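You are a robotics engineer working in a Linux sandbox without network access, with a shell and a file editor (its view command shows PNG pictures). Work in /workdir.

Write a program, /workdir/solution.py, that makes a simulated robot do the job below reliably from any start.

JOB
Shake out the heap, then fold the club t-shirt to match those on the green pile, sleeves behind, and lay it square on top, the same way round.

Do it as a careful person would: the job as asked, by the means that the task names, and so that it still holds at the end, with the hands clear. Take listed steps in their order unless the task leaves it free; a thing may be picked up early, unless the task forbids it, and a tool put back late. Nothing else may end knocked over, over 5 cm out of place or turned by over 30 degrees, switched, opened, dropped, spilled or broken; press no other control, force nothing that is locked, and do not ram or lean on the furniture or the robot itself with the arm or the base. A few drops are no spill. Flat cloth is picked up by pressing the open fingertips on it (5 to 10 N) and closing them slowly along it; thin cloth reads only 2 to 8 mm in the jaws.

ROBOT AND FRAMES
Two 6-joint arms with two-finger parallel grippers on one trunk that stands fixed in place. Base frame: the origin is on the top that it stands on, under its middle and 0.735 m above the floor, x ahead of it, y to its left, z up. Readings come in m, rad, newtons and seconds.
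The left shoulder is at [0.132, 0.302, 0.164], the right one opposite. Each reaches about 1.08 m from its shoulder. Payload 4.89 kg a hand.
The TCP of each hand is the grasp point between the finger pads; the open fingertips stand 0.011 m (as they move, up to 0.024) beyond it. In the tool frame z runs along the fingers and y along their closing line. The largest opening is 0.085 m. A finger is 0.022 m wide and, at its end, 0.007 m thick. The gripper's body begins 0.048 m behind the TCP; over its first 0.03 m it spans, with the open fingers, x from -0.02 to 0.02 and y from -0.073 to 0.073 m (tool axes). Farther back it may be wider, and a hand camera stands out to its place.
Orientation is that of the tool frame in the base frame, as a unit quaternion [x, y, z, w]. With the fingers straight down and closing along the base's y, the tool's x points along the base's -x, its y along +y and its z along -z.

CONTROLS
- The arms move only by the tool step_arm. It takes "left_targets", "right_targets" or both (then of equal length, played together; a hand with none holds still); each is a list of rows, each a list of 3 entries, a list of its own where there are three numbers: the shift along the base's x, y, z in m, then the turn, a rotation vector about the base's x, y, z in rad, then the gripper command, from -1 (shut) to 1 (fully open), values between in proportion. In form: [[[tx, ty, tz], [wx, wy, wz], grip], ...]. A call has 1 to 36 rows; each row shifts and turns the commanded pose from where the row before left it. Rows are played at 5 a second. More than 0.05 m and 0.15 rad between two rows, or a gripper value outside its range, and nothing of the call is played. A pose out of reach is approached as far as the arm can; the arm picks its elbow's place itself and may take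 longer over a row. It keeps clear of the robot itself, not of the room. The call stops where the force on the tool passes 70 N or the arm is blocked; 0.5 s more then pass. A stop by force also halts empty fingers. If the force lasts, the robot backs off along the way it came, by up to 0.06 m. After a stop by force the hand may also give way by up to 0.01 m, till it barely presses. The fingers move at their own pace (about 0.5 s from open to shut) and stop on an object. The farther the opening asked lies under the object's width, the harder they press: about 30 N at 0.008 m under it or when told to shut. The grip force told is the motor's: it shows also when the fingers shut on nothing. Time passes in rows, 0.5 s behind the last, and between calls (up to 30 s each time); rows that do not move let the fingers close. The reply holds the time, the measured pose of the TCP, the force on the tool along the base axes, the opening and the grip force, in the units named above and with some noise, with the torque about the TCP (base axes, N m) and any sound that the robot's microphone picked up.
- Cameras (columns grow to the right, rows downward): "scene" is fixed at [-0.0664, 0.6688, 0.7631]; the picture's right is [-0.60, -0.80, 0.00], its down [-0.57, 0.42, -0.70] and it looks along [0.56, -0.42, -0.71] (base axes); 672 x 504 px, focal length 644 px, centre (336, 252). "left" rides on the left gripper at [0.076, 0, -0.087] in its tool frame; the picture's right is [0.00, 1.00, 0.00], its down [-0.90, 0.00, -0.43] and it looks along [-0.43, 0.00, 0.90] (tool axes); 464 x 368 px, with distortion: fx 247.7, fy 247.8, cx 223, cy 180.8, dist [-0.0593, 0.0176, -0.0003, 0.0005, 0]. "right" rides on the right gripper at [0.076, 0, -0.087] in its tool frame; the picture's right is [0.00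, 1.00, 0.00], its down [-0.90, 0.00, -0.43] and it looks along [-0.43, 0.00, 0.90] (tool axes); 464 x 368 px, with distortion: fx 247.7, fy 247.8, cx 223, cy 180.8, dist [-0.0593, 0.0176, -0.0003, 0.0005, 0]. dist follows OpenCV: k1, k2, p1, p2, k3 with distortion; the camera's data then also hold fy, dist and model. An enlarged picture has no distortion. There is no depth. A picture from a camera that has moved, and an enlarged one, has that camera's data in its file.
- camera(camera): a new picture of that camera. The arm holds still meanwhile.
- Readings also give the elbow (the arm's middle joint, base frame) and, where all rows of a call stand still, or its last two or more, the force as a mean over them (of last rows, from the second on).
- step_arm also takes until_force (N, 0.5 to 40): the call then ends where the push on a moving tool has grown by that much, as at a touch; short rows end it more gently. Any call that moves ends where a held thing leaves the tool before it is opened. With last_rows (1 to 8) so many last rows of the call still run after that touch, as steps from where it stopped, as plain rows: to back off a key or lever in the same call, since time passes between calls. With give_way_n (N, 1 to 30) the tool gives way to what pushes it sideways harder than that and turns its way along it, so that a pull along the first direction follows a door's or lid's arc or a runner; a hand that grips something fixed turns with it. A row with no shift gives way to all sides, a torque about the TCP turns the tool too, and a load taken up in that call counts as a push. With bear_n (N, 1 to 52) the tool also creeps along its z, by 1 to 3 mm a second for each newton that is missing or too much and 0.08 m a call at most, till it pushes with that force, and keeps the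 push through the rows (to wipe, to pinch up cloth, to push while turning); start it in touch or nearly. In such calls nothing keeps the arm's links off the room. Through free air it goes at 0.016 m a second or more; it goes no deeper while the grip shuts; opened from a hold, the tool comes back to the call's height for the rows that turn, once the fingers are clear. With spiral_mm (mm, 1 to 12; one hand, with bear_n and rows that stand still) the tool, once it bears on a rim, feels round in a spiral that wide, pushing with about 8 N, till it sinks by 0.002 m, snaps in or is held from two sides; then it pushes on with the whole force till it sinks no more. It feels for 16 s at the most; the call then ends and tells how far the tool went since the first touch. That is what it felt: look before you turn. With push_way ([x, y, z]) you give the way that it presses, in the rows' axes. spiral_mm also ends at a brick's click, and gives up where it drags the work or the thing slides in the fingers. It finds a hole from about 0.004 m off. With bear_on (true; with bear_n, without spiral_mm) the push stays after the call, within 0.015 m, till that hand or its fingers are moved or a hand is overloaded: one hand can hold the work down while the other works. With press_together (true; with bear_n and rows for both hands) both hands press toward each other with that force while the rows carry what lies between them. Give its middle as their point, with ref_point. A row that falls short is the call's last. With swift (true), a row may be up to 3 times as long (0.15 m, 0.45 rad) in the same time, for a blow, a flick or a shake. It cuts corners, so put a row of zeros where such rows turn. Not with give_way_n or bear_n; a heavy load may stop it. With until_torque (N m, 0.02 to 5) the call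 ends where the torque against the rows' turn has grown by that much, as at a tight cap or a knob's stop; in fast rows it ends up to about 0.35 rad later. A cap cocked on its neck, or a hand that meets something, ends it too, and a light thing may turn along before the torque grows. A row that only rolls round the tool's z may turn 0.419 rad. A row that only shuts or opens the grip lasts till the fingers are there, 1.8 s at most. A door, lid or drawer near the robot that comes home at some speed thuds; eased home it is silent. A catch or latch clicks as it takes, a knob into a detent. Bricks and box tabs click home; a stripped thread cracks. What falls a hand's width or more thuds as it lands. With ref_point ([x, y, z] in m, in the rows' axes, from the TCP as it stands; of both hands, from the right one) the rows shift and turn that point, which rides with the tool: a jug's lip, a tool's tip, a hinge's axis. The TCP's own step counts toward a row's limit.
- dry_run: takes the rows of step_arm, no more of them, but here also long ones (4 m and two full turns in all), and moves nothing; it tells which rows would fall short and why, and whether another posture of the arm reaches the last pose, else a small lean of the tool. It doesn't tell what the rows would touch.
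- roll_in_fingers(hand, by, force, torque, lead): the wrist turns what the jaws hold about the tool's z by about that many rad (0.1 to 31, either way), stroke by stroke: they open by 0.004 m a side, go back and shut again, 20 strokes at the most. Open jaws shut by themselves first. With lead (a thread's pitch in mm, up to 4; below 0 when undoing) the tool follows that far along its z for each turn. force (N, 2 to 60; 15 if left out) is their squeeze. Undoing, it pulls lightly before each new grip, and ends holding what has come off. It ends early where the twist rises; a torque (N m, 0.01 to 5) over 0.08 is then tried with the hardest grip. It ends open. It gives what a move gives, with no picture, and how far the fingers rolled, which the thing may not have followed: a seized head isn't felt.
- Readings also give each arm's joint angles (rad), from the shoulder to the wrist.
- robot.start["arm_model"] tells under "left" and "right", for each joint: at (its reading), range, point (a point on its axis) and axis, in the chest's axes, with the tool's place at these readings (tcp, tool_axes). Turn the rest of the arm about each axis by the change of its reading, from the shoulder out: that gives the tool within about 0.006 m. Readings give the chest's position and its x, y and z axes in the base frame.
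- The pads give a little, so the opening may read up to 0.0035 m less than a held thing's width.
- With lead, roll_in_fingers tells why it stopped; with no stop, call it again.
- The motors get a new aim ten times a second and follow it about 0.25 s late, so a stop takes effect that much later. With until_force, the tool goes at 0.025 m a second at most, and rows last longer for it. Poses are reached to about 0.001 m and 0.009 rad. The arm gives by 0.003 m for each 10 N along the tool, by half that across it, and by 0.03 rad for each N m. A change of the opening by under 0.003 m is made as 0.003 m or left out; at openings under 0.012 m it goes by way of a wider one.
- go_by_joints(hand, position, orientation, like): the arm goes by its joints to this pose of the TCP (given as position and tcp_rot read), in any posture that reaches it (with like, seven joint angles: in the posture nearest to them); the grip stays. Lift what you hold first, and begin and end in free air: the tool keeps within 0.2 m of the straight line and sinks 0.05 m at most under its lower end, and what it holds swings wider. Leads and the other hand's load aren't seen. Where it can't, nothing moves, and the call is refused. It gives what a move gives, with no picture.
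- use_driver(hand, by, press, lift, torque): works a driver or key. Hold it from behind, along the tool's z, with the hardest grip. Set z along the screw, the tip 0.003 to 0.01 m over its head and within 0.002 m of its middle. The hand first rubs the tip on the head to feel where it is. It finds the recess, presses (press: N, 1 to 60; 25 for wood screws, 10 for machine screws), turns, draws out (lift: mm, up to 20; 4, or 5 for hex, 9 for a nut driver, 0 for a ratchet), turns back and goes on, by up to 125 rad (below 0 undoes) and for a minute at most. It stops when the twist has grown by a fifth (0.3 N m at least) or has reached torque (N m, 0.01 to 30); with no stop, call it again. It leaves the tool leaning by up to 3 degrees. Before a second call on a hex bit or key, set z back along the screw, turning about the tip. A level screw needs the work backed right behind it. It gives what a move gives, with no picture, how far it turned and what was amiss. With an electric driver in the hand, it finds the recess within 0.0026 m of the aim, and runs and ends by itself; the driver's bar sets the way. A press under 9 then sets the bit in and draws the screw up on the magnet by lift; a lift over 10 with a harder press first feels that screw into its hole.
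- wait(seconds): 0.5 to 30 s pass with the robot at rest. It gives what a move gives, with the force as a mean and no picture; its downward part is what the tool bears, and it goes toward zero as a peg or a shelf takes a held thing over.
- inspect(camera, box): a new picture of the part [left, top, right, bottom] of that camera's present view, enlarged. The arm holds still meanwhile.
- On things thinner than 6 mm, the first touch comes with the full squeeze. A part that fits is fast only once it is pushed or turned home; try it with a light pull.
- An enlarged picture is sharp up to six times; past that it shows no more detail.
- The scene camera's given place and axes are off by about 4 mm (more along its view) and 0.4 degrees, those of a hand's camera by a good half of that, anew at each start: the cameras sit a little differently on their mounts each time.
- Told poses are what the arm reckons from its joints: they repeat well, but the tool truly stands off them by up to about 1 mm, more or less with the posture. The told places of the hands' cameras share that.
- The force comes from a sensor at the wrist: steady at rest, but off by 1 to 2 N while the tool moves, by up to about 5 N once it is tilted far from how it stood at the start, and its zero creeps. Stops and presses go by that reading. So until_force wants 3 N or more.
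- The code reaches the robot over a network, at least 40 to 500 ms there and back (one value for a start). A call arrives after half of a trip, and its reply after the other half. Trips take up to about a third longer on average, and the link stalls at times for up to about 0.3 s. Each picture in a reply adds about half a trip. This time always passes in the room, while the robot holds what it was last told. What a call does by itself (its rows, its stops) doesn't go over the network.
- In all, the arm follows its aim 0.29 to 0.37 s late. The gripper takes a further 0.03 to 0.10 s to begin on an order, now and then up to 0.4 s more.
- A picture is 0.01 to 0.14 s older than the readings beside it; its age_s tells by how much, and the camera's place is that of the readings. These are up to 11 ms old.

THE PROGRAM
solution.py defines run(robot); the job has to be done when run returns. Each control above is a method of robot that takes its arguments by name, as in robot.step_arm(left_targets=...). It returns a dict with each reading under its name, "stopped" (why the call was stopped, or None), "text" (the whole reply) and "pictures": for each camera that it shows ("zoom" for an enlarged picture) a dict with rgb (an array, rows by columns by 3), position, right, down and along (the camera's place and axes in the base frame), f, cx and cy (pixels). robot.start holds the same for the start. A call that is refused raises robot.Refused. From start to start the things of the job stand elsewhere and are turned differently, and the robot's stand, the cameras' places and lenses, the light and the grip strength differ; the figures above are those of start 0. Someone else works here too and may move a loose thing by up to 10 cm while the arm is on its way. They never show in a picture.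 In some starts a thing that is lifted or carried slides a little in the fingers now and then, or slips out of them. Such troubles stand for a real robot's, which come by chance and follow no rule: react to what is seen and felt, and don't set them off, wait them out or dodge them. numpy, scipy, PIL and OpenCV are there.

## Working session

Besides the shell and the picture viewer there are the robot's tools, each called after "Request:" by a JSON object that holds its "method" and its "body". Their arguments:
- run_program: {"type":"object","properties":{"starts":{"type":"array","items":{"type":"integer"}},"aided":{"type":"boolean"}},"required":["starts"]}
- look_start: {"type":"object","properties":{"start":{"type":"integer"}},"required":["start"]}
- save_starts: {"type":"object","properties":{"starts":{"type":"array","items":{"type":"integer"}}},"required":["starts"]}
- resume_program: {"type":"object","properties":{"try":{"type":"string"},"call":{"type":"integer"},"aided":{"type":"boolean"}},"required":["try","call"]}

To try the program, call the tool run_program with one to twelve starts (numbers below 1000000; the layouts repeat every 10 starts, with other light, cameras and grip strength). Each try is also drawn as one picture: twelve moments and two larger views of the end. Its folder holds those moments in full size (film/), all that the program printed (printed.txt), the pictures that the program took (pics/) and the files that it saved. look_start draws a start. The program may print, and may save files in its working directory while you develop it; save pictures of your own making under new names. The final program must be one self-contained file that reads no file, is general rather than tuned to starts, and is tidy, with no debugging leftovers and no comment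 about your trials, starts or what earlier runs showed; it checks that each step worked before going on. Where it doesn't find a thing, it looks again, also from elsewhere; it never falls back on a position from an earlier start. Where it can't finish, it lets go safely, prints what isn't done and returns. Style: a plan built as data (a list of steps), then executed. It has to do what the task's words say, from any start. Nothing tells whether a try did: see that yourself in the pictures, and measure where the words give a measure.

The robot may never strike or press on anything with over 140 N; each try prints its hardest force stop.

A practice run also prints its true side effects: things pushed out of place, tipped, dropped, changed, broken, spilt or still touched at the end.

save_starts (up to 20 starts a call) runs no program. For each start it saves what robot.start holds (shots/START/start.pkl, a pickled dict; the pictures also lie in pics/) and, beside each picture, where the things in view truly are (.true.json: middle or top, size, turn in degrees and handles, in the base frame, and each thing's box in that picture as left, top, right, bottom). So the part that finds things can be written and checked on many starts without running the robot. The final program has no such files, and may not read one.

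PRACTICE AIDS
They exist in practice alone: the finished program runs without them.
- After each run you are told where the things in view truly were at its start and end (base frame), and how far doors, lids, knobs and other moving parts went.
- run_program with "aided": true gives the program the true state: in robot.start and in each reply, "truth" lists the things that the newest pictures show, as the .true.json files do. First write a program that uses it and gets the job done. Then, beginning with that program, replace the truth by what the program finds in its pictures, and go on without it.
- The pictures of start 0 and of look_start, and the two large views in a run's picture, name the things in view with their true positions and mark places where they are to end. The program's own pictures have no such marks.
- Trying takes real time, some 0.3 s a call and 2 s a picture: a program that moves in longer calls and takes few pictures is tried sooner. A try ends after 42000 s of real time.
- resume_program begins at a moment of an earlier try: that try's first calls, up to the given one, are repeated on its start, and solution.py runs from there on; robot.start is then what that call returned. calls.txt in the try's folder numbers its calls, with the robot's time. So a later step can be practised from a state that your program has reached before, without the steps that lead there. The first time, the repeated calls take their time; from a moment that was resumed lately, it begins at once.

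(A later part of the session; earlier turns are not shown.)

```bash
cd /workdir; cat src/a_head.py
```

```text
"""Shake out the club t-shirt, fold it like those on the green pile and lay it on top.

The shirt is passed from hand to hand by its lowest point until it hangs by two opposite corners.
It is shaken, drawn over the table's edge to lie flat, and folded face down: the sides in, then the
hem up. It takes both hands to lift it neatly and only the left one reaches the pile, so the pile is
slid out to where both reach, and slid back to its place with the shirt on it.

Lengths are in metres, angles in degrees.
"""
import re
from collections import namedtuple

import cv2
import numpy as np
from scipy import ndimage, optimize
from scipy.spatial.transform import Rotation

HANDS = ('left', 'right')
SIDE = {'left': 1, 'right': -1}
OTHER = {'left': 'right', 'right': 'left'}
OPEN, SHUT = 0.085, 0.0
THINNEST = 0.0008           # the least opening that cloth leaves between shut jaws
UP = np.array([0.0, 0.0, 1.0])
STILL = np.zeros(3)

# The workplace
BASE = {'left': np.array([0.06, 0.42]), 'right': np.array([0.06, -0.42])}
TABLE_EDGE = 0.467
WINDOW_X = -0.328
SHELF_CORNER = np.array([-0.255, -0.56])
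HANG_X = 0.40               # how far ahead the shirt hangs from one hand
WAITING_SPOT = np.array([0.325, -0.15])     # where the folded shirt waits for the pile
DROP_SPOT = np.array([0.30, -0.18])         # where a shirt is put down for a new beginning


class Setback(Exception):
    """The shirt or the pile does not lie as a step needs it."""


class Mishap(Exception):
    """A move went wrong; the hands may still hold something."""


# ------------------------------------------------------------------------------------- geometry

def norm(v):
    return float(np.linalg.norm(v))


def unit(v):
    return np.asarray(v, float) / max(norm(v), 1e-9)


def wrap(angle, period=360):
    return (angle + period / 2) % period - period / 2


def bearing(v):
    return np.degrees(np.arctan2(v[1], v[0]))


def toward(angle):
    return np.array([np.cos(np.radians(angle)), np.sin(np.radians(angle))])


class Frame:
    """A place and a heading on the table: v runs along the heading, u to its left."""

    def __init__(self, origin, angle):
        self.origin, self.angle = np.array(origin, float), wrap(angle)
        self.left, self.ahead = toward(angle + 90), toward(angle)
        self.axes = np.array([self.left, self.ahead])

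    def at(self, u, v):
        return self.origin + u * self.left + v * self.ahead

    def place(self, points):
        return self.origin + np.asarray(points) @ self.axes

    def local(self, points):
        return (np.asarray(points) - self.origin) @ self.axes.T


# ---------------------------------------------------------------------------------------- poses

def pose(place, yaw, lean=(0, 0), opening=SHUT):
    """A hand's pose as seven numbers that can be blended.

    The jaws close across the yaw; the lean is the wrist's tilt toward x and y.
    """
    return np.array([*place, yaw, *lean, opening], float)


def rotation(q):
    lean = Rotation.from_rotvec(np.radians([-q[5], q[4], 0]))
    return lean * Rotation.from_euler('yz', [180, q[3]], degrees=True)


def fingers(q):
    return rotation(q).apply(UP)


def fingertips(q):
    """Where the shut fingers end."""
    return q[:3] + 0.024 * fingers(q)


def changed(q, by=STILL, z=None, opening=None):
    q = q.copy()
    q[:3] += by
    q[2] = q[2] if z is None else z
    q[6] = q[6] if opening is None else opening
    return q


def heading(hand, place):
    """The yaw at which the wrist is in the middle of its range."""
    way = np.asarray(place, float)[:2] - BASE[hand]
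    return bearing(way) + SIDE[hand] * np.degrees(np.arcsin(min(1, 0.133 / norm(way))))


def read_pose(hand, reply, opening):
    place = np.array(reply[hand + '_position'])
    turn = Rotation.from_quat(reply[hand + '_tcp_rot'])
    back = -turn.apply(UP)
    lean = np.degrees(np.arccos(np.clip(back[2], -1, 1))) * unit(back[:2])
    upright = Rotation.from_rotvec(np.radians([lean[1], -lean[0], 0])) * turn
    middle = heading(hand, place + 0.242 * back)
    return pose(place, middle + wrap(bearing(-upright.apply([1, 0, 0])) - middle), lean, opening)


def elbow_room(hand, q):
    """The elbow's distance from the window and the shelves, and the way the arm points."""
    along = fingers(q)
    wrist = q[:3] - 0.242 * along
    out = np.r_[toward(heading(hand, wrist)), 0]
    across = np.cross(UP, out)
    joint = wrist - 0.1 * unit(np.cross(along, across)) - np.r_[BASE[hand], 0.164]
    reach = np.hypot(joint @ out, joint[2])
    rise = np.arctan2(joint[2], joint @ out)
    rise += np.arccos(np.clip((0.027 + reach ** 2) / (0.85 * reach), -1, 1))
    ends = BASE[hand] + 0.425 * np.cos(rise) * out[:2] - SIDE[hand] * np.outer([0, 0.147], across[:2])
    shelves = np.linalg.norm(np.maximum(ends - SHELF_CORNER, 0), axis=1)
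    return min(ends[:, 0].min() - WINDOW_X, shelves.min()), out[:2]


def off_window(hand, q):
    """The pose, leant as far as it takes to keep elbow and wrist off the window and the shelves."""
    q = q.copy()
    for _ in range(60):
        room, out = elbow_room(hand, q)
        if room > 0.125:
            break
        q[4:6] += out
    while q[0] - 0.242 * fingers(q)[0] < WINDOW_X + 0.10 and q[4] < 40:
        q[4] += 1
    return q


def made_safe(hand, q):
    """The pose, also leant off the arm's own base."""
    q = q.copy()
    away = q[:2] - BASE[hand]
    least = (0.25 - norm(away)) * 260 - 600 * max(0, q[2] - 0.2)
    q[4:6] += max(0, least - q[4:6] @ unit(away)) * unit(away)
    return off_window(hand, q)


def on_tips(hand, place, yaw, lean=(0, 0), opening=SHUT, safe=made_safe):
    """The pose that has the point between the fingertips at this place."""
    q = safe(hand, pose(place, yaw, lean, opening))
    length = np.sqrt(0.0572 ** 2 - (max(opening, 0.01) / 2 - 0.005) ** 2) - 0.0332
    return changed(q, -length * fingers(q))


def jaw_yaw(closing, near):
    """The yaw next to `near` at which the jaws close along this direction."""
    return near + wrap(bearing(closing) - 90 - near, 180)


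def pointing(hand, place, tilt=0, opening=SHUT, turn=0, roll=0):
    """A pose with the fingers tilted away from the arm's base."""
    yaw = heading(hand, place) + turn * SIDE[hand]
    return pose(place, yaw + roll * SIDE[hand], -tilt * toward(yaw), opening)


def looking_down(place):
    """The pose that has the hand's camera at this place, with the fingers out of its view."""
    q = pose(place, 0, (34.5, 0), OPEN)
    return changed(q, -rotation(q).apply([0.076, 0, -0.087]))


def overview(hand):
    return looking_down([0.40, 0.17 * SIDE[hand], 0.5])


def aside(hand):
    return looking_down([0.40, 0.42 * SIDE[hand], 0.5])


def abreast(width, middle=(0.33, 0), z=0.58, angle=0, tilt=0):
    """Both hands side by side, their wrists tilted apart."""
    frame = Frame(middle, angle)
    return {h: pose([*frame.at(SIDE[h] * width / 2, 0), z], angle - 90 * SIDE[h], tilt * SIDE[h] * frame.left)
            for h in HANDS}


def holding_high(hand, roll=-140):
    return pointing(hand, [HANG_X, 0.22 * SIDE[hand], 0.83], 52, roll=roll)


def watching(hand):
    """The pose that looks at the lower end of what the other hand holds high."""
    q = pointing(hand, [HANG_X, -0.22 * SIDE[hand], 0.36], 70, OPEN, turn=-18)
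    return changed(q, -0.2 * fingers(q))


# --------------------------------------------------------------------------------------- motion

class Arms:
    """Moves the hands through poses, and notices when they are stopped or lose the cloth."""

    def __init__(self, robot):
        self.robot = robot
        self.reply = robot.wait(seconds=0.5)
        self.at = {h: read_pose(h, self.reply, self.reply[h + '_opening']) for h in HANDS}
        self.holding = set()

    def has_cloth(self, hand):
        return self.at[hand][6] == SHUT and self.reply[hand + '_opening'] >= THINNEST

    def each(self, hands, **change):
        return {h: changed(self.at[h], **change) for h in hands}

    def picture(self, camera):
        return self.robot.camera(camera=camera)['pictures'][camera]

    def play(self, rows, **options):
        """Plays rows of (shift, turn, opening) and tells how many of them were played."""
        targets = {h + '_targets': [[np.asarray(shift, float).tolist(), np.asarray(turn, float).tolist(),
                                     float(np.clip(2 * opening / OPEN - 1, -1, 1))]
                                    for shift, turn, opening in rows[h]] for h in rows}
        try:
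            self.reply = self.robot.step_arm(**targets, **options)
        except self.robot.Refused as refusal:
            raise Mishap(f'a move was refused ({refusal})') from None
        stop = self.reply['stopped'] or ''
        row = re.search(r'row (\d+)', stop)
        played = min(max(1, int(row.group(1))) if row else 36, *map(len, rows.values()))
        for h in rows:
            self.at[h] = read_pose(h, self.reply, rows[h][played - 1][2])
        self.holding = {h for h in self.holding if self.at[h][6] == SHUT}
        if 'blocked' in stop or 'limit' in stop:
            raise Mishap('an arm met something in its way')
        if not all(map(self.has_cloth, self.holding)):
            raise Mishap('the cloth slipped from the fingers')
        return played

    def route(self, hands, stations, step, safe):
        """The poses from here through the stations, one for each row."""
        now, path = {h: self.at[h] for h in hands}, []
        last = dict(now)
        for station in stations:
            goal = {h: station.get(h, now[h]) for h in hands}
            size = max(norm((goal[h] - now[h])[:6] * [1, 1, 1, 0.006, 0.006, 0.006]) for h in hands)
            shares = np.linspace(0, 1, int(size / 0.015) + 2)
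            fine, cost = {}, np.full(len(shares) - 1, 1e-6)
            for h in hands:
                fine[h] = np.array([safe(h, now[h] + t * (goal[h] - now[h])) for t in shares])
                fine[h] += np.outer(1 - shares, last[h] - fine[h][0])
                turns = Rotation.concatenate([rotation(q) for q in fine[h]])
                cost = np.max([cost, np.linalg.norm(np.diff(fine[h][:, :3], axis=0), axis=1) / step,
                               (turns[1:] * turns[:-1].inv()).magnitude() / 0.14], axis=0)
            cost = np.r_[0, np.cumsum(cost)]
            for mark in np.linspace(0, cost[-1], int(np.ceil(cost[-1])) + 1)[1:]:
                last = {h: np.array([np.interp(mark, cost, column) for column in fine[h].T]) for h in hands}
                path.append(last)
            now = goal
        return path

    def move(self, *stations, step=0.046, safe=made_safe, **options):
        """Each station gives a pose for one hand or both; the hands pass them together."""
        hands = [h for h in HANDS if any(h in station for station in stations)]
        path = self.route(hands, stations, step, safe)
        goal = path[-1]
        while path:
            poses = [dict(self.at)] + path[:36]
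            rows = {h: [(b[h][:3] - a[h][:3], (rotation(b[h]) * rotation(a[h]).inv()).as_rotvec(), b[h][6])
                        for a, b in zip(poses, poses[1:])] for h in hands}
            path = path[self.play(rows, **options):]
            if self.reply['stopped'] and 'until_force' in options:
                raise Mishap('a hand came down on something')
            path = self.route(hands, path[:1], step + 0.003, lambda hand, q: q) + path[1:]
        if any(norm(self.at[h][:3] - goal[h][:3]) > 0.03 for h in hands):
            raise Mishap('a hand did not reach its place')

    def travel(self, goals):
        """Moves through free air; a hand that has to pass its arm's base goes round in front of it."""
        goals = {h: q for h, q in goals.items() if norm((q - self.at[h]) * [1, 1, 1, 0.002, 0.002, 0.002, 1]) > 0.01}
        passing = [h for h in goals if min(SIDE[h] * self.at[h][1], SIDE[h] * goals[h][1]) < 0.45
                   < max(SIDE[h] * self.at[h][1], SIDE[h] * goals[h][1])]
        stations = [{h: changed(poses[h], [0.36 - poses[h][0], 0, 0], z=max(0.25, poses[h][2]))
                     for h in passing if poses[h][0] < 0.36} for poses in (self.at, goals)]
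        if goals:
            self.move(*filter(None, stations), goals)


Grip = namedtuple('Grip', 'place yaw span pull lean', defaults=(np.zeros(2), np.zeros(2)))

# Ways to leave the cloth, as (distance, rise, opening) from where the jaws were shut
LIFT_OFF = [(0, 0, 0.03)] * 2 + [(0.012, 0.015, 0.03), (0.025, 0.05, 0.03), (0.025, 0.12, 0.03)]
DRAW_OUT = [(0, 0, 0.04)] * 3 + [(0.027, 0.014, 0.04), (0.045, 0.037, 0.04), (0.054, 0.13, 0.04)]
SMOOTH_OUT = [(0.01, 0, 0.02), (0.02, -0.004, 0.04), (0.02, -0.004, 0.04), (0.035, -0.004, 0.04),
              (0.05, -0.002, 0.04), (0.055, 0.02, 0.04), (0.05, 0.11, 0.04)]
SLIDE_OUT = [(distance, 0.011, 0.03) for distance in (0, 0, 0, 0.015, 0.03, 0.05)] + [(0.05, 0.12, 0.03)]


def edge_grip(place, outward, span, near, lean=(0, 0)):
    """One finger stays at this place on the cloth; the other comes in from beyond the edge."""
    return Grip(place, jaw_yaw(outward, near), span, -outward * span / 2, np.array(lean, float))


def pinch(arms, grips, height=0.008):
    """Presses the open fingertips on the cloth and closes them along it."""
    low = {h: on_tips(h, [*(g.place - g.pull), height], g.yaw, g.lean, g.span) for h, g in grips.items()}
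    arms.move({h: changed(q, z=max(0.14, height + 0.1)) for h, q in low.items()},
              {h: changed(q, 0.03 * UP) for h, q in low.items()}, low)
    arms.play({h: [(STILL, STILL, g.span)] * 3
               + [(np.r_[g.pull, 0] / 5, STILL, g.span * left / 5) for left in (4, 3, 2, 1, 0)]
               for h, g in grips.items()}, bear_n=7)
    if not all(map(arms.has_cloth, grips)):
        raise Mishap('the fingers closed on nothing')
    arms.holding |= set(grips)


def fold_over(arms, ends, lean=None, height=0.018):
    """Carries the pinched edge over to these places in a flat arch."""
    stations = [{} for _ in range(12)]
    for h, end in ends.items():
        q, start = arms.at[h], fingertips(arms.at[h])[:2]
        tilt = 0 if lean is None else lean - q[4:6]
        for station, share in zip(stations, np.linspace(0, 1, 13)[1:]):
            place = start + (end - start) * (1 - np.cos(np.pi * share)) / 2
            z = 0.006 + (height - 0.006) * share + max(0.3 * norm(end - start), 0.025) * np.sin(np.pi * share)
            station[h] = on_tips(h, [*place, z], q[3], q[4:6] + share * tilt)
    arms.move(*stations, step=0.035)


def let_go(arms, path, away):
    """Opens the jaws and leaves the cloth by this path, each hand in its own direction."""
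    arms.holding.clear()
    arms.move(*[{h: changed(arms.at[h], np.r_[distance * way, rise], opening=opening) for h, way in away.items()}
                for distance, rise, opening in path])


def stand_back(arms):
    """Puts down whatever hangs from a hand, on a free part of the table, and takes the hands up."""
    carrying = [h for h in HANDS if arms.has_cloth(h) and (arms.at[h][2] > 0.08 or arms.at[h][0] > TABLE_EDGE)]
    keeper = max(carrying, key=lambda h: arms.at[h][2], default=None)
    arms.holding.clear()
    loose = {h: q if h == keeper else changed(q, opening=max(0.04, q[6])) for h, q in arms.at.items()}
    raised = {h: changed(q, z=max(0.15, q[2])) for h, q in loose.items()}
    apart = np.clip(0.3 - norm((raised['left'] - raised['right'])[:3]), 0, 0.06)
    arms.move(loose, loose, raised, {h: changed(q, [0, SIDE[h] * apart / 2, 0]) for h, q in raised.items()},
              safe=off_window)
    if keeper:
        arms.travel({h: changed(q, opening=loose[h][6]) for h, q in abreast(0.44, (0.36, 0), tilt=10).items()})
        over, down = pointing(keeper, [*DROP_SPOT, 0.58], 35), pointing(keeper, [*DROP_SPOT, 0.1])
        open_down = changed(down, opening=OPEN)
        arms.move({OTHER[keeper]: aside(OTHER[keeper])},
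                  *[{keeper: q} for q in (over, down, open_down, open_down, changed(open_down, z=0.3))])
    for h in sorted(HANDS, key=lambda h: SIDE[h] * arms.at[h][1]):
        arms.travel({h: overview(h)})
```

```bash
cd /workdir; cat src/b_sight.py; cat dev/hook.py | head -90; cat dev/res.py
```

```text
# ---------------------------------------------------------------------------------------- sight

CELL = 0.002
CORNER = np.array([-0.31, -0.48])
TABLE = CORNER + CELL * np.stack(np.mgrid[:430, :680], axis=-1)


def mirrored(half):
    """An outline's straight pieces, by part and side, from its left half: {(part, side): points, normals}."""
    parts = {}
    for name, corners in half.items():
        points, normals = [], []
        for a, b in zip(np.array(corners), np.array(corners[1:])):
            count = max(1, round(norm(b - a) / 0.006))
            points += [a + (b - a) * (i + 0.5) / count for i in range(count)]
            normals += [unit([b[1] - a[1], a[0] - b[0]])] * count
        for side in (1, -1):
            parts[name, side] = np.array(points) * [side, 1], np.array(normals) * [side, 1]
    return parts


# The flat shirt, from the middle of its hem toward the collar
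HEM_CORNER, SLEEVE_CORNER, SHIRT_LENGTH = np.array([0.18, 0.0]), np.array([0.274, 0.368]), 0.478
SHIRT = mirrored({
    'hem': [(0, 0), HEM_CORNER],
    'seam': [HEM_CORNER, (0.182, 0.28)],
    'cuff': [(0.182, 0.28), (0.222, 0.272), SLEEVE_CORNER],
    'shoulder': [SLEEVE_CORNER, (0.17, 0.43), (0.056, SHIRT_LENGTH)],
    'neck': [(0.056, SHIRT_LENGTH), (0.033, 0.47), (0, 0.467)]})

# A shirt of the pile, from its middle toward the fold
PILE_WIDTH, PILE_LENGTH, PILE_HEIGHT = 0.215, 0.244, 0.041
PRINT_PLACE = np.array([0.0, 0.032])        # of the shirt on top, in the pile's frame
PILE = mirrored({'edge': [(0, -0.118), (0.085, -0.118), (0.104, -0.09), (0.11, 0), (0.1, 0.112), (0, 0.122)]})


def green(rgb):
    r, g, b = np.moveaxis(cv2.GaussianBlur(rgb.astype('f4'), (0, 0), 0.8), -1, 0)
    return (g - r > 0.12 * (g + r) + 2) & (g - b > 0.02 * (g + b))


def distortion(picture, x, y):
    """How the lens scales and shifts a point of the picture."""
    k1, k2, p1, p2, k3 = picture.get('dist', np.zeros(5))
    r = x * x + y * y
    return (1 + r * (k1 + r * (k2 + r * k3)),
            2 * p1 * x * y + p2 * (r + 2 * x * x), 2 * p2 * x * y + p1 * (r + 2 * y * y))


def project(picture, points):
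    way = points - picture['position']
    depth = np.maximum(way @ picture['along'], 1e-3)
    x, y = (np.clip(way @ picture[axis] / depth, -1.5, 1.5) for axis in ('right', 'down'))
    scale, dx, dy = distortion(picture, x, y)
    return (picture['cx'] + picture['f'] * (x * scale + dx),
            picture['cy'] + picture.get('fy', picture['f']) * (y * scale + dy))


def rays(picture):
    """The direction in which each pixel looks."""
    row, column = np.indices(picture['rgb'].shape[:2])
    x = x0 = (column - picture['cx']) / picture['f']
    y = y0 = (row - picture['cy']) / picture.get('fy', picture['f'])
    for _ in range(6):
        scale, dx, dy = distortion(picture, x, y)
        x, y = (x0 - dx) / scale, (y0 - dy) / scale
    return x[..., None] * picture['right'] + y[..., None] * picture['down'] + picture['along']


def green_from_above(pictures, height):
    """The cells of the table that show green at this height, each by the nearest camera that sees it."""
    cells = np.dstack([TABLE, np.full(TABLE.shape[:2], height)])
    found, nearest = np.zeros(TABLE.shape[:2], bool), np.full(TABLE.shape[:2], np.inf)
    for picture in pictures:
        column, row = project(picture, cells)
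        rows, columns = picture['rgb'].shape[:2]
        behind_fingers = (row > 214) & (abs(column - picture['cx']) > 75) | (row > 330)
        seen = (column > 0) & (column < columns - 1) & (row > 0) & (row < rows - 1) & ~behind_fingers
        shows = cv2.remap(green(picture['rgb']).astype('f4'), column.astype('f4'), row.astype('f4'),
                          cv2.INTER_LINEAR) > 0.5
        distance = np.linalg.norm(cells - picture['position'], axis=-1) + ~seen
        found = np.where(distance < nearest, shows, found)
        nearest = np.minimum(nearest, distance)
    return found


def blobs(mask, least):
    """The mask's connected parts of more than so many pixels, filled, the largest first."""
    mask = ndimage.binary_closing(ndimage.binary_opening(mask, np.ones((2, 2))), np.ones((3, 3)))
    labels, _ = ndimage.label(mask)
    sizes = np.bincount(labels.ravel())
    return [ndimage.binary_fill_holes(labels == i) for i in np.argsort(-sizes) if i and sizes[i] > least]


class Shape:
    """The silhouette of a green thing on the table, and the white print within it."""

    def __init__(self, mask, is_green):
        self.mask, self.points, self.white = mask, TABLE[mask], TABLE[mask & ~is_green]
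        self.centre, self.area = self.points.mean(axis=0), mask.sum() * CELL ** 2
        self.rim = TABLE[mask & ~ndimage.binary_erosion(mask)]
        beyond = ndimage.distance_transform_edt(~mask) - ndimage.distance_transform_edt(mask)
        self.beyond = ndimage.gaussian_filter(CELL * (beyond - 0.5 * np.sign(beyond)), 1)

    def outside(self, points):
        """How far these points lie outside the silhouette."""
        return ndimage.map_coordinates(self.beyond, ((points - CORNER) / CELL).T, order=1, mode='nearest')

    def search(self, parts):
        """The frames in which these parts of an outline lie best along the rim, the best first."""
        points, normals = map(np.concatenate, zip(*parts))
        middle = points.mean(axis=0)
        blurred = ndimage.gaussian_filter(self.mask.astype('f4'), 4)[::2, ::2]
        slopes, radius = np.gradient(blurred), int(np.linalg.norm(points - middle, axis=1).max() / CELL / 2) + 1
        found = []
        for angle in range(0, 360, 4):
            turn = Frame((0, 0), angle)
            cells = tuple(np.round(turn.place(points - middle) / CELL / 2).astype(int).T + radius)
            score = 0
            for slope, weights in zip(slopes, turn.place(normals).T):
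                kernel = np.zeros((2 * radius + 1,) * 2, 'f4')
                np.add.at(kernel, cells, -weights)
                score = score + cv2.filter2D(slope, -1, kernel, borderType=cv2.BORDER_CONSTANT)
            best = np.unravel_index(score.argmax(), score.shape)
            found.append((score[best], Frame(TABLE[::2, ::2][best] - turn.place(middle), angle)))
        peaks = [item for i, item in enumerate(found)
                 if item[0] >= max(found[(i + k) % len(found)][0] for k in range(-3, 4))]
        return [self.fit(parts, frame) for _, frame in sorted(peaks, key=lambda item: -item[0])[:4]]

    def fit(self, parts, frame):
        """The frame near this one in which these parts of an outline follow the rim."""
        points = np.concatenate([part[0] for part in parts])
        best = optimize.least_squares(lambda x: self.outside(Frame(x[:2], x[2]).place(points)),
                                      [*frame.origin, frame.angle], loss='cauchy', f_scale=0.005,
                                      x_scale=[0.005, 0.005, 1], max_nfev=40).x
        return Frame(best[:2], best[2])

    def follows(self, part, frame, within=0.012):
        """The share of this part of an outline that the rim follows."""
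        points, normals = part
        inner, outer = (self.outside(frame.place(points + way * within * normals)) for way in (-1, 1))
        return np.mean((inner < 0) & (outer > 0))

    def white_area(self, frame, low, high):
        """The area of the print that shows between two corners in this frame."""
        white = frame.local(self.white)
        return np.all((white > low) & (white < high), axis=1).sum() * CELL ** 2

    def tip(self, place):
        """How sharp the rim is at this place (0.5 is straight, 0 a spike) and the way it points."""
        near = self.points[np.linalg.norm(self.points - place, axis=1) < 0.035]
        return len(near) * CELL ** 2 / (np.pi * 0.035 ** 2), unit(place - near.mean(axis=0))

    def corner(self, place, way, within):
        """The point of the rim near this place that reaches farthest that way."""
        near = self.rim[np.linalg.norm(self.rim - place, axis=1) < within]
        if not len(near):
            return None
        reach = near @ unit(way)
        return near[reach > reach.max() - 0.002].mean(axis=0)

    def box(self, angle):
        """The frame, width and length of the rectangle round the silhouette, headed about this way."""
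        turn = cv2.minAreaRect(self.rim.astype('f4'))[2]
        frame = Frame(self.centre, angle + wrap(turn - angle, 90))
        low, high = np.percentile(frame.local(self.points), [0.5, 99.5], axis=0)
        return (Frame(frame.place((low + high) / 2), frame.angle), *(high - low + CELL))


def beyond_pile(pile, points):
    """How far these points lie outside the rectangle of a pile with this frame."""
    return np.max(abs(pile.local(points)) - np.array([PILE_WIDTH, PILE_LENGTH]) / 2, axis=-1)


def shapes(pictures, height, without=None):
    """The green things in these pictures, the largest first; a pile's frame leaves that pile out."""
    is_green = green_from_above(pictures, height)
    if without is not None:
        is_green &= beyond_pile(without, TABLE) > 0.03
    return [Shape(mask, is_green) for mask in blobs(is_green, 0.004 / CELL ** 2)]


def lowest_point(picture, top):
    """The lowest point of what hangs from `top`, were it in the upright plane that faces the camera."""
    eye, ways = picture['position'], rays(picture)
    ahead = unit((top - eye) * [1, 1, 0])
    points = eye + ways * ((top - eye) @ ahead / np.maximum(ways @ ahead, 1e-3))[..., None]
    off_plumb = np.linalg.norm((points - top)[..., :2], axis=-1)
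    parts = blobs(green(picture['rgb']) & (off_plumb < 0.15) & (points[..., 2] > 0), 60)
    if not parts:
        raise Mishap('the shirt is not to be seen hanging')
    cloth = points[max(parts, key=lambda part: (part & (off_plumb < 0.08)).sum())]
    bottom = cloth[:, 2].min()
    return np.r_[cloth[cloth[:, 2] < bottom + 0.008, :2].mean(axis=0), bottom]


# ==== DEV HOOK ====
import pickle as _pickle, time as _time, traceback as _tb
_LOG = []
def log(*a):
    if not _LOG: _LOG.append(open('log.txt', 'a'))
    print(*a, file=_LOG[0], flush=True)
def r3(a): return str(np.round(np.asarray(a, float), 3).tolist()).replace(', ', ',').replace('0.', '.')
class _Spy:
    def __init__(s, robot): s.raw, s.n, s.t0, s.truth, s.Refused, s.start, s.pics = robot, 0, _time.time(), None, robot.Refused, robot.start, []
    def __getattr__(s, k):
        def g(**kw):
            r = getattr(s.raw, k)(**kw); s.n += 1; s.truth = r.get('truth') or s.truth
            if k == 'camera': s.pics.append(r['pictures'][kw['camera']])
            if k == 'step_arm':
                hs = [h for h in HANDS if h + '_targets' in kw]
                log(f"[c{s.n} {_time.time()-s.t0:.0f}s {r['time_s']}] {len(kw[hs[0]+'_targets'])}r", *[o for o in kw if 'targets' not in o], 'STOP ' + r['stopped'][11:75] if r['stopped'] else '',
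                    *[f"{h[0]}:{r3(r[h+'_position'])}{np.round(read_pose(h, r, 0)[3:6]).astype(int).tolist()} F{r3(r[h+'_contact_force'])} o{r[h+'_opening']}".replace(', ', ',') for h in hs])
            return r
        return g
    def tell(s, tag):
        for t in s.truth or []:
            if 'club' in t['name']: log('    T', tag, *[r3(t[k]) for k in ('own_corners', 'neck', 'lies_open', 'top_z') if t.get(k) is not None])
        P = [(r3(t['centre']), t['yaw']) for t in s.truth or [] if 'folded' in t['name']]
        if P and ('pile' in tag or 'around' in tag or 'stacked' in tag): log('    P', tag, *P)
_SPY = []
def _show(v):
    if isinstance(v, Frame): return f'F({r3(v.origin)},{v.angle:.1f})'
    if isinstance(v, Shape): return f'S({r3(v.centre)},{v.area:.3f},w{len(v.white)*.04:.0f})'
    if isinstance(v, (tuple, list)): return '(' + ' '.join(map(_show, v)) + ')'
    if isinstance(v, (np.ndarray, float)): return r3(v)
    return str(v)
def _traced(f, save=False):
    def g(*a, **k):
        n0 = len(_SPY[0].pics)
        try: v = f(*a, **k)
        except (Setback, Mishap) as e:
            log('  !!', f.__name__, type(e).__name__, e); raise
        if save:
            _pickle.dump((_SPY[0].pics[n0:], _SPY[0].truth), open(f'{save}_{_SPY[0].n:03d}.pkl', 'wb'))
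        log('  =', f.__name__, f'c{_SPY[0].n}', '' if v is None else _show(v), _show(a[0].pile) if f.__name__ == 'find_pile' else ''); _SPY[0].tell(f.__name__)
        return v
    g.__name__ = f.__name__
    return g
see_shirt, see_around = _traced(see_shirt, 'top'), _traced(see_around, 'pile')
take_lowest, draw_taut, pinch, open_sleeves, find_pile, stand_back, shake_and_lay, fold_over = map(_traced, (take_lowest, draw_taut, pinch, open_sleeves, find_pile, stand_back, shake_and_lay, fold_over))
_box = Shape.box
def _b(self, angle):
    v = _box(self, angle); log('    box', _show(v), f'fill {self.area/v[1]/v[2]:.2f}'); return v
Shape.box = _b
for _L in (START_OVER, PLAN, GIVE_UP):
    _L[:] = [s._replace(find=_traced(s.find), do=s.do and _traced(s.do)) for s in _L]
_print = print
def print(*a, **k):
    _print(*a, **k)
    if 'file' not in k: log('>>>', *a)
_run = run
def run(robot):
    global PLAN
    _SPY.append(_Spy(robot))
    try:
        if globals().get('DEV'): DEV(_SPY[0])
        else: _run(_SPY[0])
    except Exception: _print(_tb.format_exc()); log(_tb.format_exc())
    _print('real', round(_time.time() - _SPY[0].t0), 'calls', _SPY[0].n)
LAYOUTS = [(.057,.632),(.007,.645),(.014,.645),(.061,.662),(.056,.651),(.015,.676),(.11,.658),(.012,.671),(.016,.643),(.077,.65)]
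def _variant(robot):
    return int(abs(robot.start['pictures']['left']['cx']) * 1000)
def _layout(robot):
    P = [t['centre'] for t in robot.start.get('truth') or [] if 'folded' in t['name']]
    return None if not P else int(np.argmin([norm(np.array(l) - max(P, key=lambda c: c[2])[:2]) for l in LAYOUTS]))
def _snap(names):
    """Pictures after chosen moves of a step: {function name: {move count: cameras}}"""
    import sys
    move, count = Arms.move, {}
    def m(self, *a, **k):
        move(self, *a, **k)
        f = sys._getframe(1).f_code.co_name; count[f] = count.get(f, 0) + 1
        for c in names.get(f, {}).get(count[f], ()):
            self.robot.camera(camera=c); log('    snap', f, c); _SPY[0].tell('snap')
    Arms.move = m
# res.py RUN STAGE(stacked|end|strip|half|park) -> montage;  prints key numbers
import sys,glob,re,subprocess,pickle,numpy as np
sys.path.insert(0,'/workdir/src'); import main as M
run,stage=sys.argv[1:3]; args=[]
for d in sorted(glob.glob(f'/workdir/runs/{run}_start*')):
    L=open(d+'/log.txt').read()
    key={'stacked':r'lay_on_pile','strip':'fold_second_side','half':'fold_in_half','park':'set_aside','near':'fold_first_side','flat':'lay_flat','diag':'shake_out'}.get(stage)
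    kind='pile' if stage in('stacked','end') else 'top'
    F=sorted(glob.glob(f'{d}/{kind}_*.pkl'))
    if key: fs=[next((f for f in F if int(f[-7:-4])>int(c)),None) for c in re.findall(rf'= {key} c(\d+)',L)]
    else: fs=F[-1:]
    for f in filter(None,fs):
        P,T=pickle.load(open(f,'rb')); a=f
        pl=[t for t in T or [] if 'folded' in t['name']]; sh=[t for t in T or [] if 'club' in t['name']]
        if kind=='pile' and pl and sh:
            t=max(pl,key=lambda t:t['centre'][2]); fr=M.Frame(t['centre'][:2],t['yaw']-90); s=sh[0]; a+=':%s,%s'%tuple(fr.origin)
            c=fr.local(np.array(s['corners'])[:,:2]); o=fr.local(np.array(s['own_corners'])[:,:2])
            print(f[-20:],re.findall(r'variant (.*)',L),'corners',(c[np.lexsort((c[:,0],c[:,1]>0))]*1000).round().astype(int).tolist(),'hem',(o[:2]*1000).round().astype(int).tolist(),'neck',(fr.local(s['neck'][:2])*1000).round(),'top',s['top_z'],'open',s['lies_open'])
        args.append(a)
big=stage in('strip','near','flat','diag')
subprocess.run(['python3','/workdir/dev/crop.py',*(sys.argv[3:5] or (['3','450'] if len(args)<=6 else ['4','360'])),'0.36' if stage in('flat','diag') else '0.27' if big else '0.17','0.05' if kind=='pile' else '0.008',*args])
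```

View /workdir/m.png

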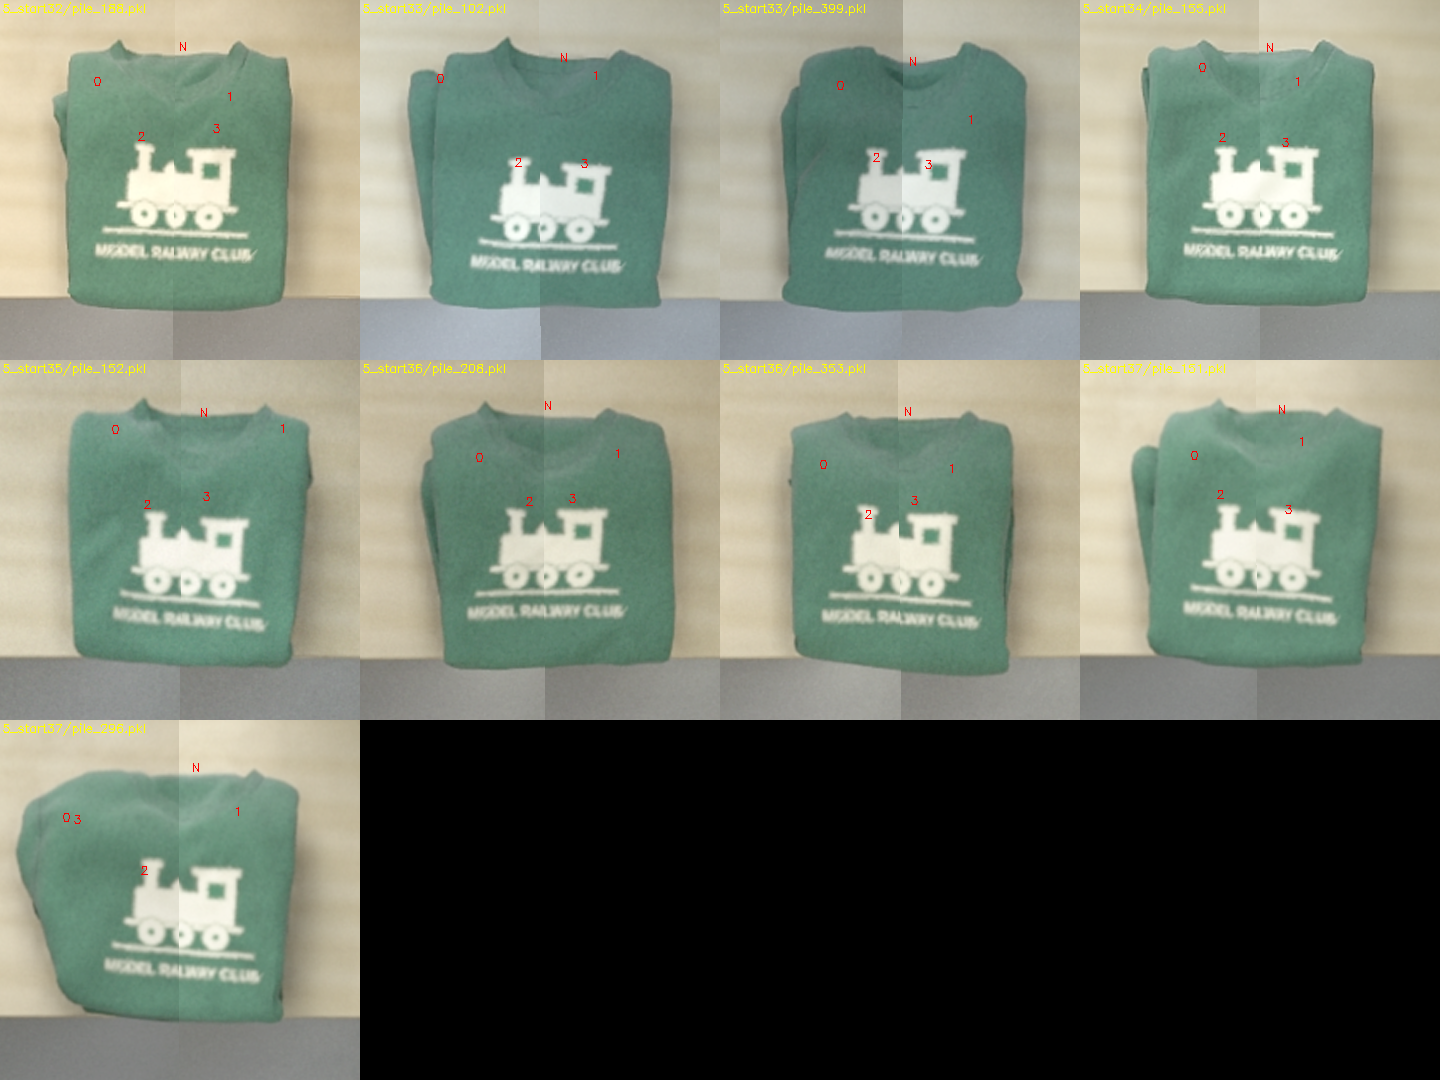

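```bash
cd /workdir; python3 dev/res.py 025 park 4 360; cp m.png m_park.png; python3 dev/res.py 025 strip 4 360; cp m.png m_strip.png; cat dev/crop.py; for s in 32 33 34 35 36 37; do echo == $s; grep -E "^  = (fold_second_side|fold_in_half|set_aside|lay_on_pile|find_strip|find_folded|find_set_aside|find_stacked)|T find_(strip|folded|set_aside|stacked)" runs/025_start$s/log.txt | cut -c1-220; done
```

```text
# crop.py COLS SIZE HALF HEIGHT pkl[:x,y] ...  -> rectified colour top views
import sys, pickle, numpy as np, cv2
sys.path.insert(0,'/workdir/src'); import main as M
cols,size,half,h=int(sys.argv[1]),int(sys.argv[2]),float(sys.argv[3]),float(sys.argv[4])
tiles=[]
for a in sys.argv[5:]:
    f,*c=a.split(':')
    P,T=pickle.load(open(f,'rb'))
    sh=[t for t in T or [] if 'club' in t['name']]
    c=np.array(eval(c[0])) if c else np.array(sh[0]['centre'][:2])
    g=np.linspace(-half,half,size)
    X,Y=np.meshgrid(c[0]+g,c[1]+g,indexing='ij')
    pts=np.dstack([X,Y,np.full_like(X,h)])
    out=np.zeros((size,size,3),'u1'); near=np.full(X.shape,np.inf)
    for p in P:
        u,v=M.project(p,pts)
        ok=(u>0)&(u<463)&(v>0)&(v<367)&~((v>214)&(abs(u-p['cx'])>75)|(v>330))
        d=np.linalg.norm(pts-p['position'],axis=-1)+~ok
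        im=cv2.remap(p['rgb'],u.astype('f4'),v.astype('f4'),cv2.INTER_CUBIC)
        out[d<near]=im[d<near]; near=np.minimum(near,d)
    out=(255*(out/255.)**0.6).astype('u1')
    for t in sh:
        for k,q in enumerate(t['own_corners']+[t['neck']]):
            cv2.putText(out,'0123N'[k],(int((q[1]-c[1]+half)/2/half*size)-4,int((q[0]-c[0]+half)/2/half*size)+4),0,0.4,(255,0,0),1)
    cv2.putText(out,f[-22:],(2,12),0,0.4,(255,255,0),1)
    tiles.append(out)
while len(tiles)%cols: tiles.append(tiles[0]*0)
cv2.imwrite('/workdir/m.png',np.vstack([np.hstack(tiles[i:i+cols]) for i in range(0,len(tiles),cols)])[...,::-1])
== 32
  = fold_second_side c142  
  = find_strip c145 (F([.249,-.157],99.3) .46) 
    T find_strip [[.266,-.151,.016],[.22,-.144,.006],[.222,.22,.005],[.146,.201,.017]] [.18,.303,.002] .51 .03
  = fold_in_half c151  
  = find_folded c154 (F([.194,.119],91.2) .233) 
    T find_folded [[.223,.229,.006],[.166,.212,.013],[.227,.149,.005],[.147,.141,.011]] [.194,.236,.002] .27 .041
  = set_aside c157  
  = find_set_aside c160 (F([.329,-.151],-1.1) .235) 
    T find_set_aside [[.431,-.182,.005],[.42,-.128,.012],[.354,-.183,.005],[.351,-.104,.011]] [.443,-.156,.002] .27 .037
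  = find_set_aside c177 (F([.328,-.15],-1.4) .235) 
    T find_set_aside [[.431,-.182,.005],[.42,-.128,.012],[.354,-.183,.005],[.351,-.104,.011]] [.443,-.156,.002] .27 .037
  = lay_on_pile c184  
  = find_stacked c188 S([.355,.149],0.048,w103) 
    T find_stacked [[.26,.074,.043],[.274,.2,.047],[.312,.116,.062],[.304,.186,.055]] [.227,.154,.035] .3 .077
== 33
  = fold_second_side c56  
  = find_strip c59 (F([.248,-.161],98.6) .466) 
    T find_strip [[.262,-.142,.022],[.227,-.153,.006],[.227,.209,.005],[.162,.201,.015]] [.178,.298,.002] .54 .03
  = fold_in_half c65  
  = find_folded c68 (F([.203,.119],96.1) .227) 
    T find_folded [[.213,.227,.005],[.188,.224,.005],[.234,.133,.005],[.168,.129,.009]] [.187,.225,.002] .28 .042
  = set_aside c71  
  = find_set_aside c74 (F([.325,-.152],-0.6) .228) 
    T find_set_aside [[.435,-.172,.005],[.435,-.148,.005],[.339,-.181,.005],[.344,-.117,.009]] [.436,-.148,.002] .28 .04
  = find_set_aside c91 (F([.325,-.152],-0.6) .227) 
    T find_set_aside [[.435,-.172,.005],[.435,-.148,.005],[.339,-.181,.005],[.344,-.117,.009]] [.436,-.148,.002] .28 .04
  = lay_on_pile c98  
  = find_stacked c102 S([.352,.154],0.054,w87) 
    T find_stacked [[.257,.057,.046],[.254,.204,.05],[.336,.131,.059],[.337,.193,.049]] [.237,.173,.043] .31 .073
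  = fold_second_side c359  
  = find_strip c362 (F([.257,-.155],99.7) .464) 
    T find_strip [[.274,-.137,.021],[.223,-.151,.006],[.213,.213,.005],[.162,.201,.02]] [.181,.301,.002] .55 .026
  = fold_in_half c368  
  = find_folded c371 (F([.208,.11],101.7) .233) 
    T find_folded [[.217,.215,.004],[.162,.216,.005],[.224,.133,.005],[.172,.123,.015]] [.191,.221,.002] .29 .037
  = set_aside c374  
  = find_set_aside c377 (F([.327,-.154],0.0) .232) 
    T find_set_aside [[.428,-.179,.004],[.442,-.125,.005],[.349,-.17,.005],[.349,-.122,.014]] [.442,-.155,.002] .28 .037
  = find_set_aside c388 (F([.327,-.154],0.0) .232) 
    T find_set_aside [[.428,-.179,.004],[.442,-.125,.005],[.349,-.17,.005],[.349,-.122,.014]] [.442,-.155,.002] .28 .037
  = lay_on_pile c395  
  = find_stacked c399 S([.354,.156],0.053,w88) 
    T find_stacked [[.262,.095,.049],[.294,.219,.06],[.33,.129,.058],[.336,.178,.055]] [.239,.163,.043] .3 .079
== 34
  = fold_second_side c109  
  = find_strip c112 (F([.247,.153],-99.2) .458) 
    T find_strip [[.224,.157,.007],[.272,.144,.018],[.156,-.208,.015],[.21,-.215,.005]] [.177,-.301,.002] .54 .024
  = fold_in_half c118  
  = find_folded c121 (F([.206,-.114],-95.6) .232) 
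    T find_folded [[.175,-.215,.006],[.22,-.219,.004],[.168,-.133,.012],[.223,-.138,.004]] [.189,-.226,.002] .29 .035
  = set_aside c124  
  = find_set_aside c127 (F([.32,-.147],-1.9) .236) 
    T find_set_aside [[.428,-.167,.006],[.425,-.124,.004],[.35,-.184,.012],[.345,-.13,.004]] [.437,-.151,.002] .29 .035
  = find_set_aside c144 (F([.32,-.147],-1.7) .236) 
    T find_set_aside [[.428,-.167,.006],[.425,-.124,.004],[.35,-.184,.012],[.345,-.13,.004]] [.437,-.151,.002] .29 .035
  = lay_on_pile c151  
  = find_stacked c155 S([.355,.149],0.049,w92) 
    T find_stacked [[.251,.096,.045],[.264,.186,.056],[.317,.115,.048],[.322,.174,.065]] [.232,.159,.036] .29 .076
  = fold_second_side c247  
  = find_strip c250 (F([.247,.154],-100.3) .462) 
    T find_strip [[.226,.165,.017],[.263,.143,.012],[.134,-.198,.025],[.219,-.215,.007]] [.166,-.304,.003] .5 .027
  = fold_in_half c256  
  = find_folded c259 (F([.203,-.117],-99.8) .233) 
    T find_folded [[.145,-.229,.008],[.201,-.221,.011],[.147,-.125,.009],[.237,-.136,.005]] [.182,-.225,.003] .26 .036
  = set_aside c262  
== 35
  = fold_second_side c106  
  = find_strip c109 (F([.248,.16],-98.7) .466) 
    T find_strip [[.233,.155,.01],[.273,.142,.02],[.157,-.197,.024],[.207,-.207,.005]] [.184,-.301,.002] .54 .031
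  = fold_in_half c115  
  = find_folded c118 (F([.206,-.144],-103.3) .234) 
    T find_folded [[.158,-.244,.01],[.231,-.265,.005],[.163,-.144,.013],[.217,-.154,.005]] [.19,-.245,.002] .28 .042
  = set_aside c121  
  = find_set_aside c124 (F([.319,-.154],-1.5) .231) 
    T find_set_aside [[.436,-.173,.009],[.437,-.1,.005],[.338,-.191,.012],[.332,-.137,.005]] [.429,-.142,.002] .27 .039
  = find_set_aside c141 (F([.32,-.155],0.0) .234) 
    T find_set_aside [[.436,-.173,.009],[.437,-.1,.005],[.338,-.191,.012],[.332,-.137,.005]] [.429,-.142,.002] .27 .039
  = lay_on_pile c148  
  = find_stacked c152 S([.35,.158],0.051,w94) 
    T find_stacked [[.249,.09,.046],[.248,.249,.043],[.319,.12,.051],[.312,.176,.062]] [.233,.173,.043] .3 .075
== 36
  = fold_second_side c162  
  = find_strip c165 (F([.253,-.158],99.9) .464) 
    T find_strip [[.284,-.142,.021],[.22,-.153,.013],[.209,.209,.013],[.152,.199,.02]] [.174,.3,.002] .54 .032
  = fold_in_half c171  
  = find_folded c174 (F([.209,.111],101.5) .229) 
    T find_folded [[.22,.222,.004],[.157,.209,.006],[.222,.131,.012],[.164,.122,.01]] [.188,.221,.002] .27 .043
  = set_aside c177  
  = find_set_aside c180 (F([.327,-.151],-2.0) .228) 
    T find_set_aside [[.43,-.184,.004],[.431,-.122,.005],[.344,-.164,.012],[.348,-.109,.009]] [.44,-.153,.002] .27 .043
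  = find_set_aside c197 (F([.326,-.15],-1.1) .228) 
    T find_set_aside [[.43,-.184,.004],[.431,-.122,.005],[.344,-.164,.012],[.348,-.109,.009]] [.44,-.153,.002] .27 .043
  = lay_on_pile c204  
  = find_stacked c208 S([.355,.163],0.052,w94) 
    T find_stacked [[.275,.095,.055],[.271,.226,.048],[.317,.142,.06],[.314,.183,.052]] [.226,.159,.035] .32 .076
  = fold_second_side c313  
  = find_strip c316 (F([.248,.151],-99.5) .47) 
    T find_strip [[.223,.152,.007],[.252,.122,.015],[.145,-.205,.024],[.215,-.216,.005]] [.165,-.313,.002] .53 .029
  = fold_in_half c322  
  = find_folded c325 (F([.196,-.145],-102.0) .23) 
    T find_folded [[.133,-.252,.006],[.205,-.235,.005],[.147,-.148,.014],[.221,-.156,.004]] [.169,-.253,.002] .27 .041
  = set_aside c328  
  = find_set_aside c331 (F([.321,-.154],0.0) .232) 
    T find_set_aside [[.441,-.191,.005],[.408,-.129,.005],[.338,-.199,.012],[.327,-.13,.004]] [.434,-.156,.002] .27 .04
  = find_set_aside c342 (F([.321,-.154],-1.1) .233) 
    T find_set_aside [[.441,-.191,.005],[.408,-.129,.005],[.338,-.199,.012],[.327,-.13,.004]] [.434,-.156,.002] .27 .04
  = lay_on_pile c349  
  = find_stacked c353 S([.358,.154],0.047,w98) 
    T find_stacked [[.283,.079,.056],[.286,.201,.058],[.33,.121,.05],[.317,.165,.064]] [.233,.158,.042] .28 .08
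== 37
  = fold_second_side c105  
  = find_strip c108 (F([.253,.15],-100.6) .466) 
    T find_strip [[.229,.157,.007],[.282,.131,.017],[.146,-.199,.022],[.213,-.204,.014]] [.172,-.309,.002] .54 .031
  = fold_in_half c114  
  = find_folded c117 (F([.199,-.123],-99.5) .229) 
    T find_folded [[.159,-.235,.003],[.215,-.232,.004],[.154,-.127,.015],[.225,-.129,.014]] [.182,-.232,.002] .27 .035
  = set_aside c120  
  = find_set_aside c123 (F([.32,-.15],0.6) .232) 
    T find_set_aside [[.442,-.171,.003],[.426,-.12,.004],[.339,-.196,.013],[.325,-.129,.013]] [.435,-.149,.002] .27 .034
  = find_set_aside c140 (F([.319,-.15],0.0) .232) 
    T find_set_aside [[.442,-.171,.003],[.426,-.12,.004],[.339,-.196,.013],[.325,-.129,.013]] [.435,-.149,.002] .27 .034
  = lay_on_pile c147  
  = find_stacked c151 S([.352,.15],0.050,w98) 
    T find_stacked [[.274,.089,.048],[.261,.191,.048],[.311,.114,.048],[.325,.178,.053]] [.231,.171,.042] .3 .074
  = fold_second_side c256  
  = find_strip c259 (F([.245,.155],-98.9) .463) 
    T find_strip [[.226,.154,.011],[.26,.143,.02],[.146,-.201,.023],[.212,-.204,.013]] [.181,-.304,.002] .52 .031
  = fold_in_half c265  
  = find_folded c268 (F([.201,-.116],-100.2) .227) 
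    T find_folded [[.179,-.223,.005],[.216,-.223,.004],[.154,-.128,.01],[.22,-.127,.012]] [.188,-.226,.002] .27 .04
  = set_aside c271  
  = find_set_aside c274 (F([.317,-.146],0.0) .232) 
    T find_set_aside [[.432,-.148,.005],[.424,-.116,.004],[.347,-.192,.01],[.329,-.133,.011]] [.433,-.139,.002] .26 .041
  = find_set_aside c285 (F([.317,-.148],0.0) .232) 
    T find_set_aside [[.432,-.148,.005],[.424,-.116,.004],[.347,-.192,.01],[.329,-.133,.011]] [.433,-.139,.002] .26 .041
  = lay_on_pile c292  
```

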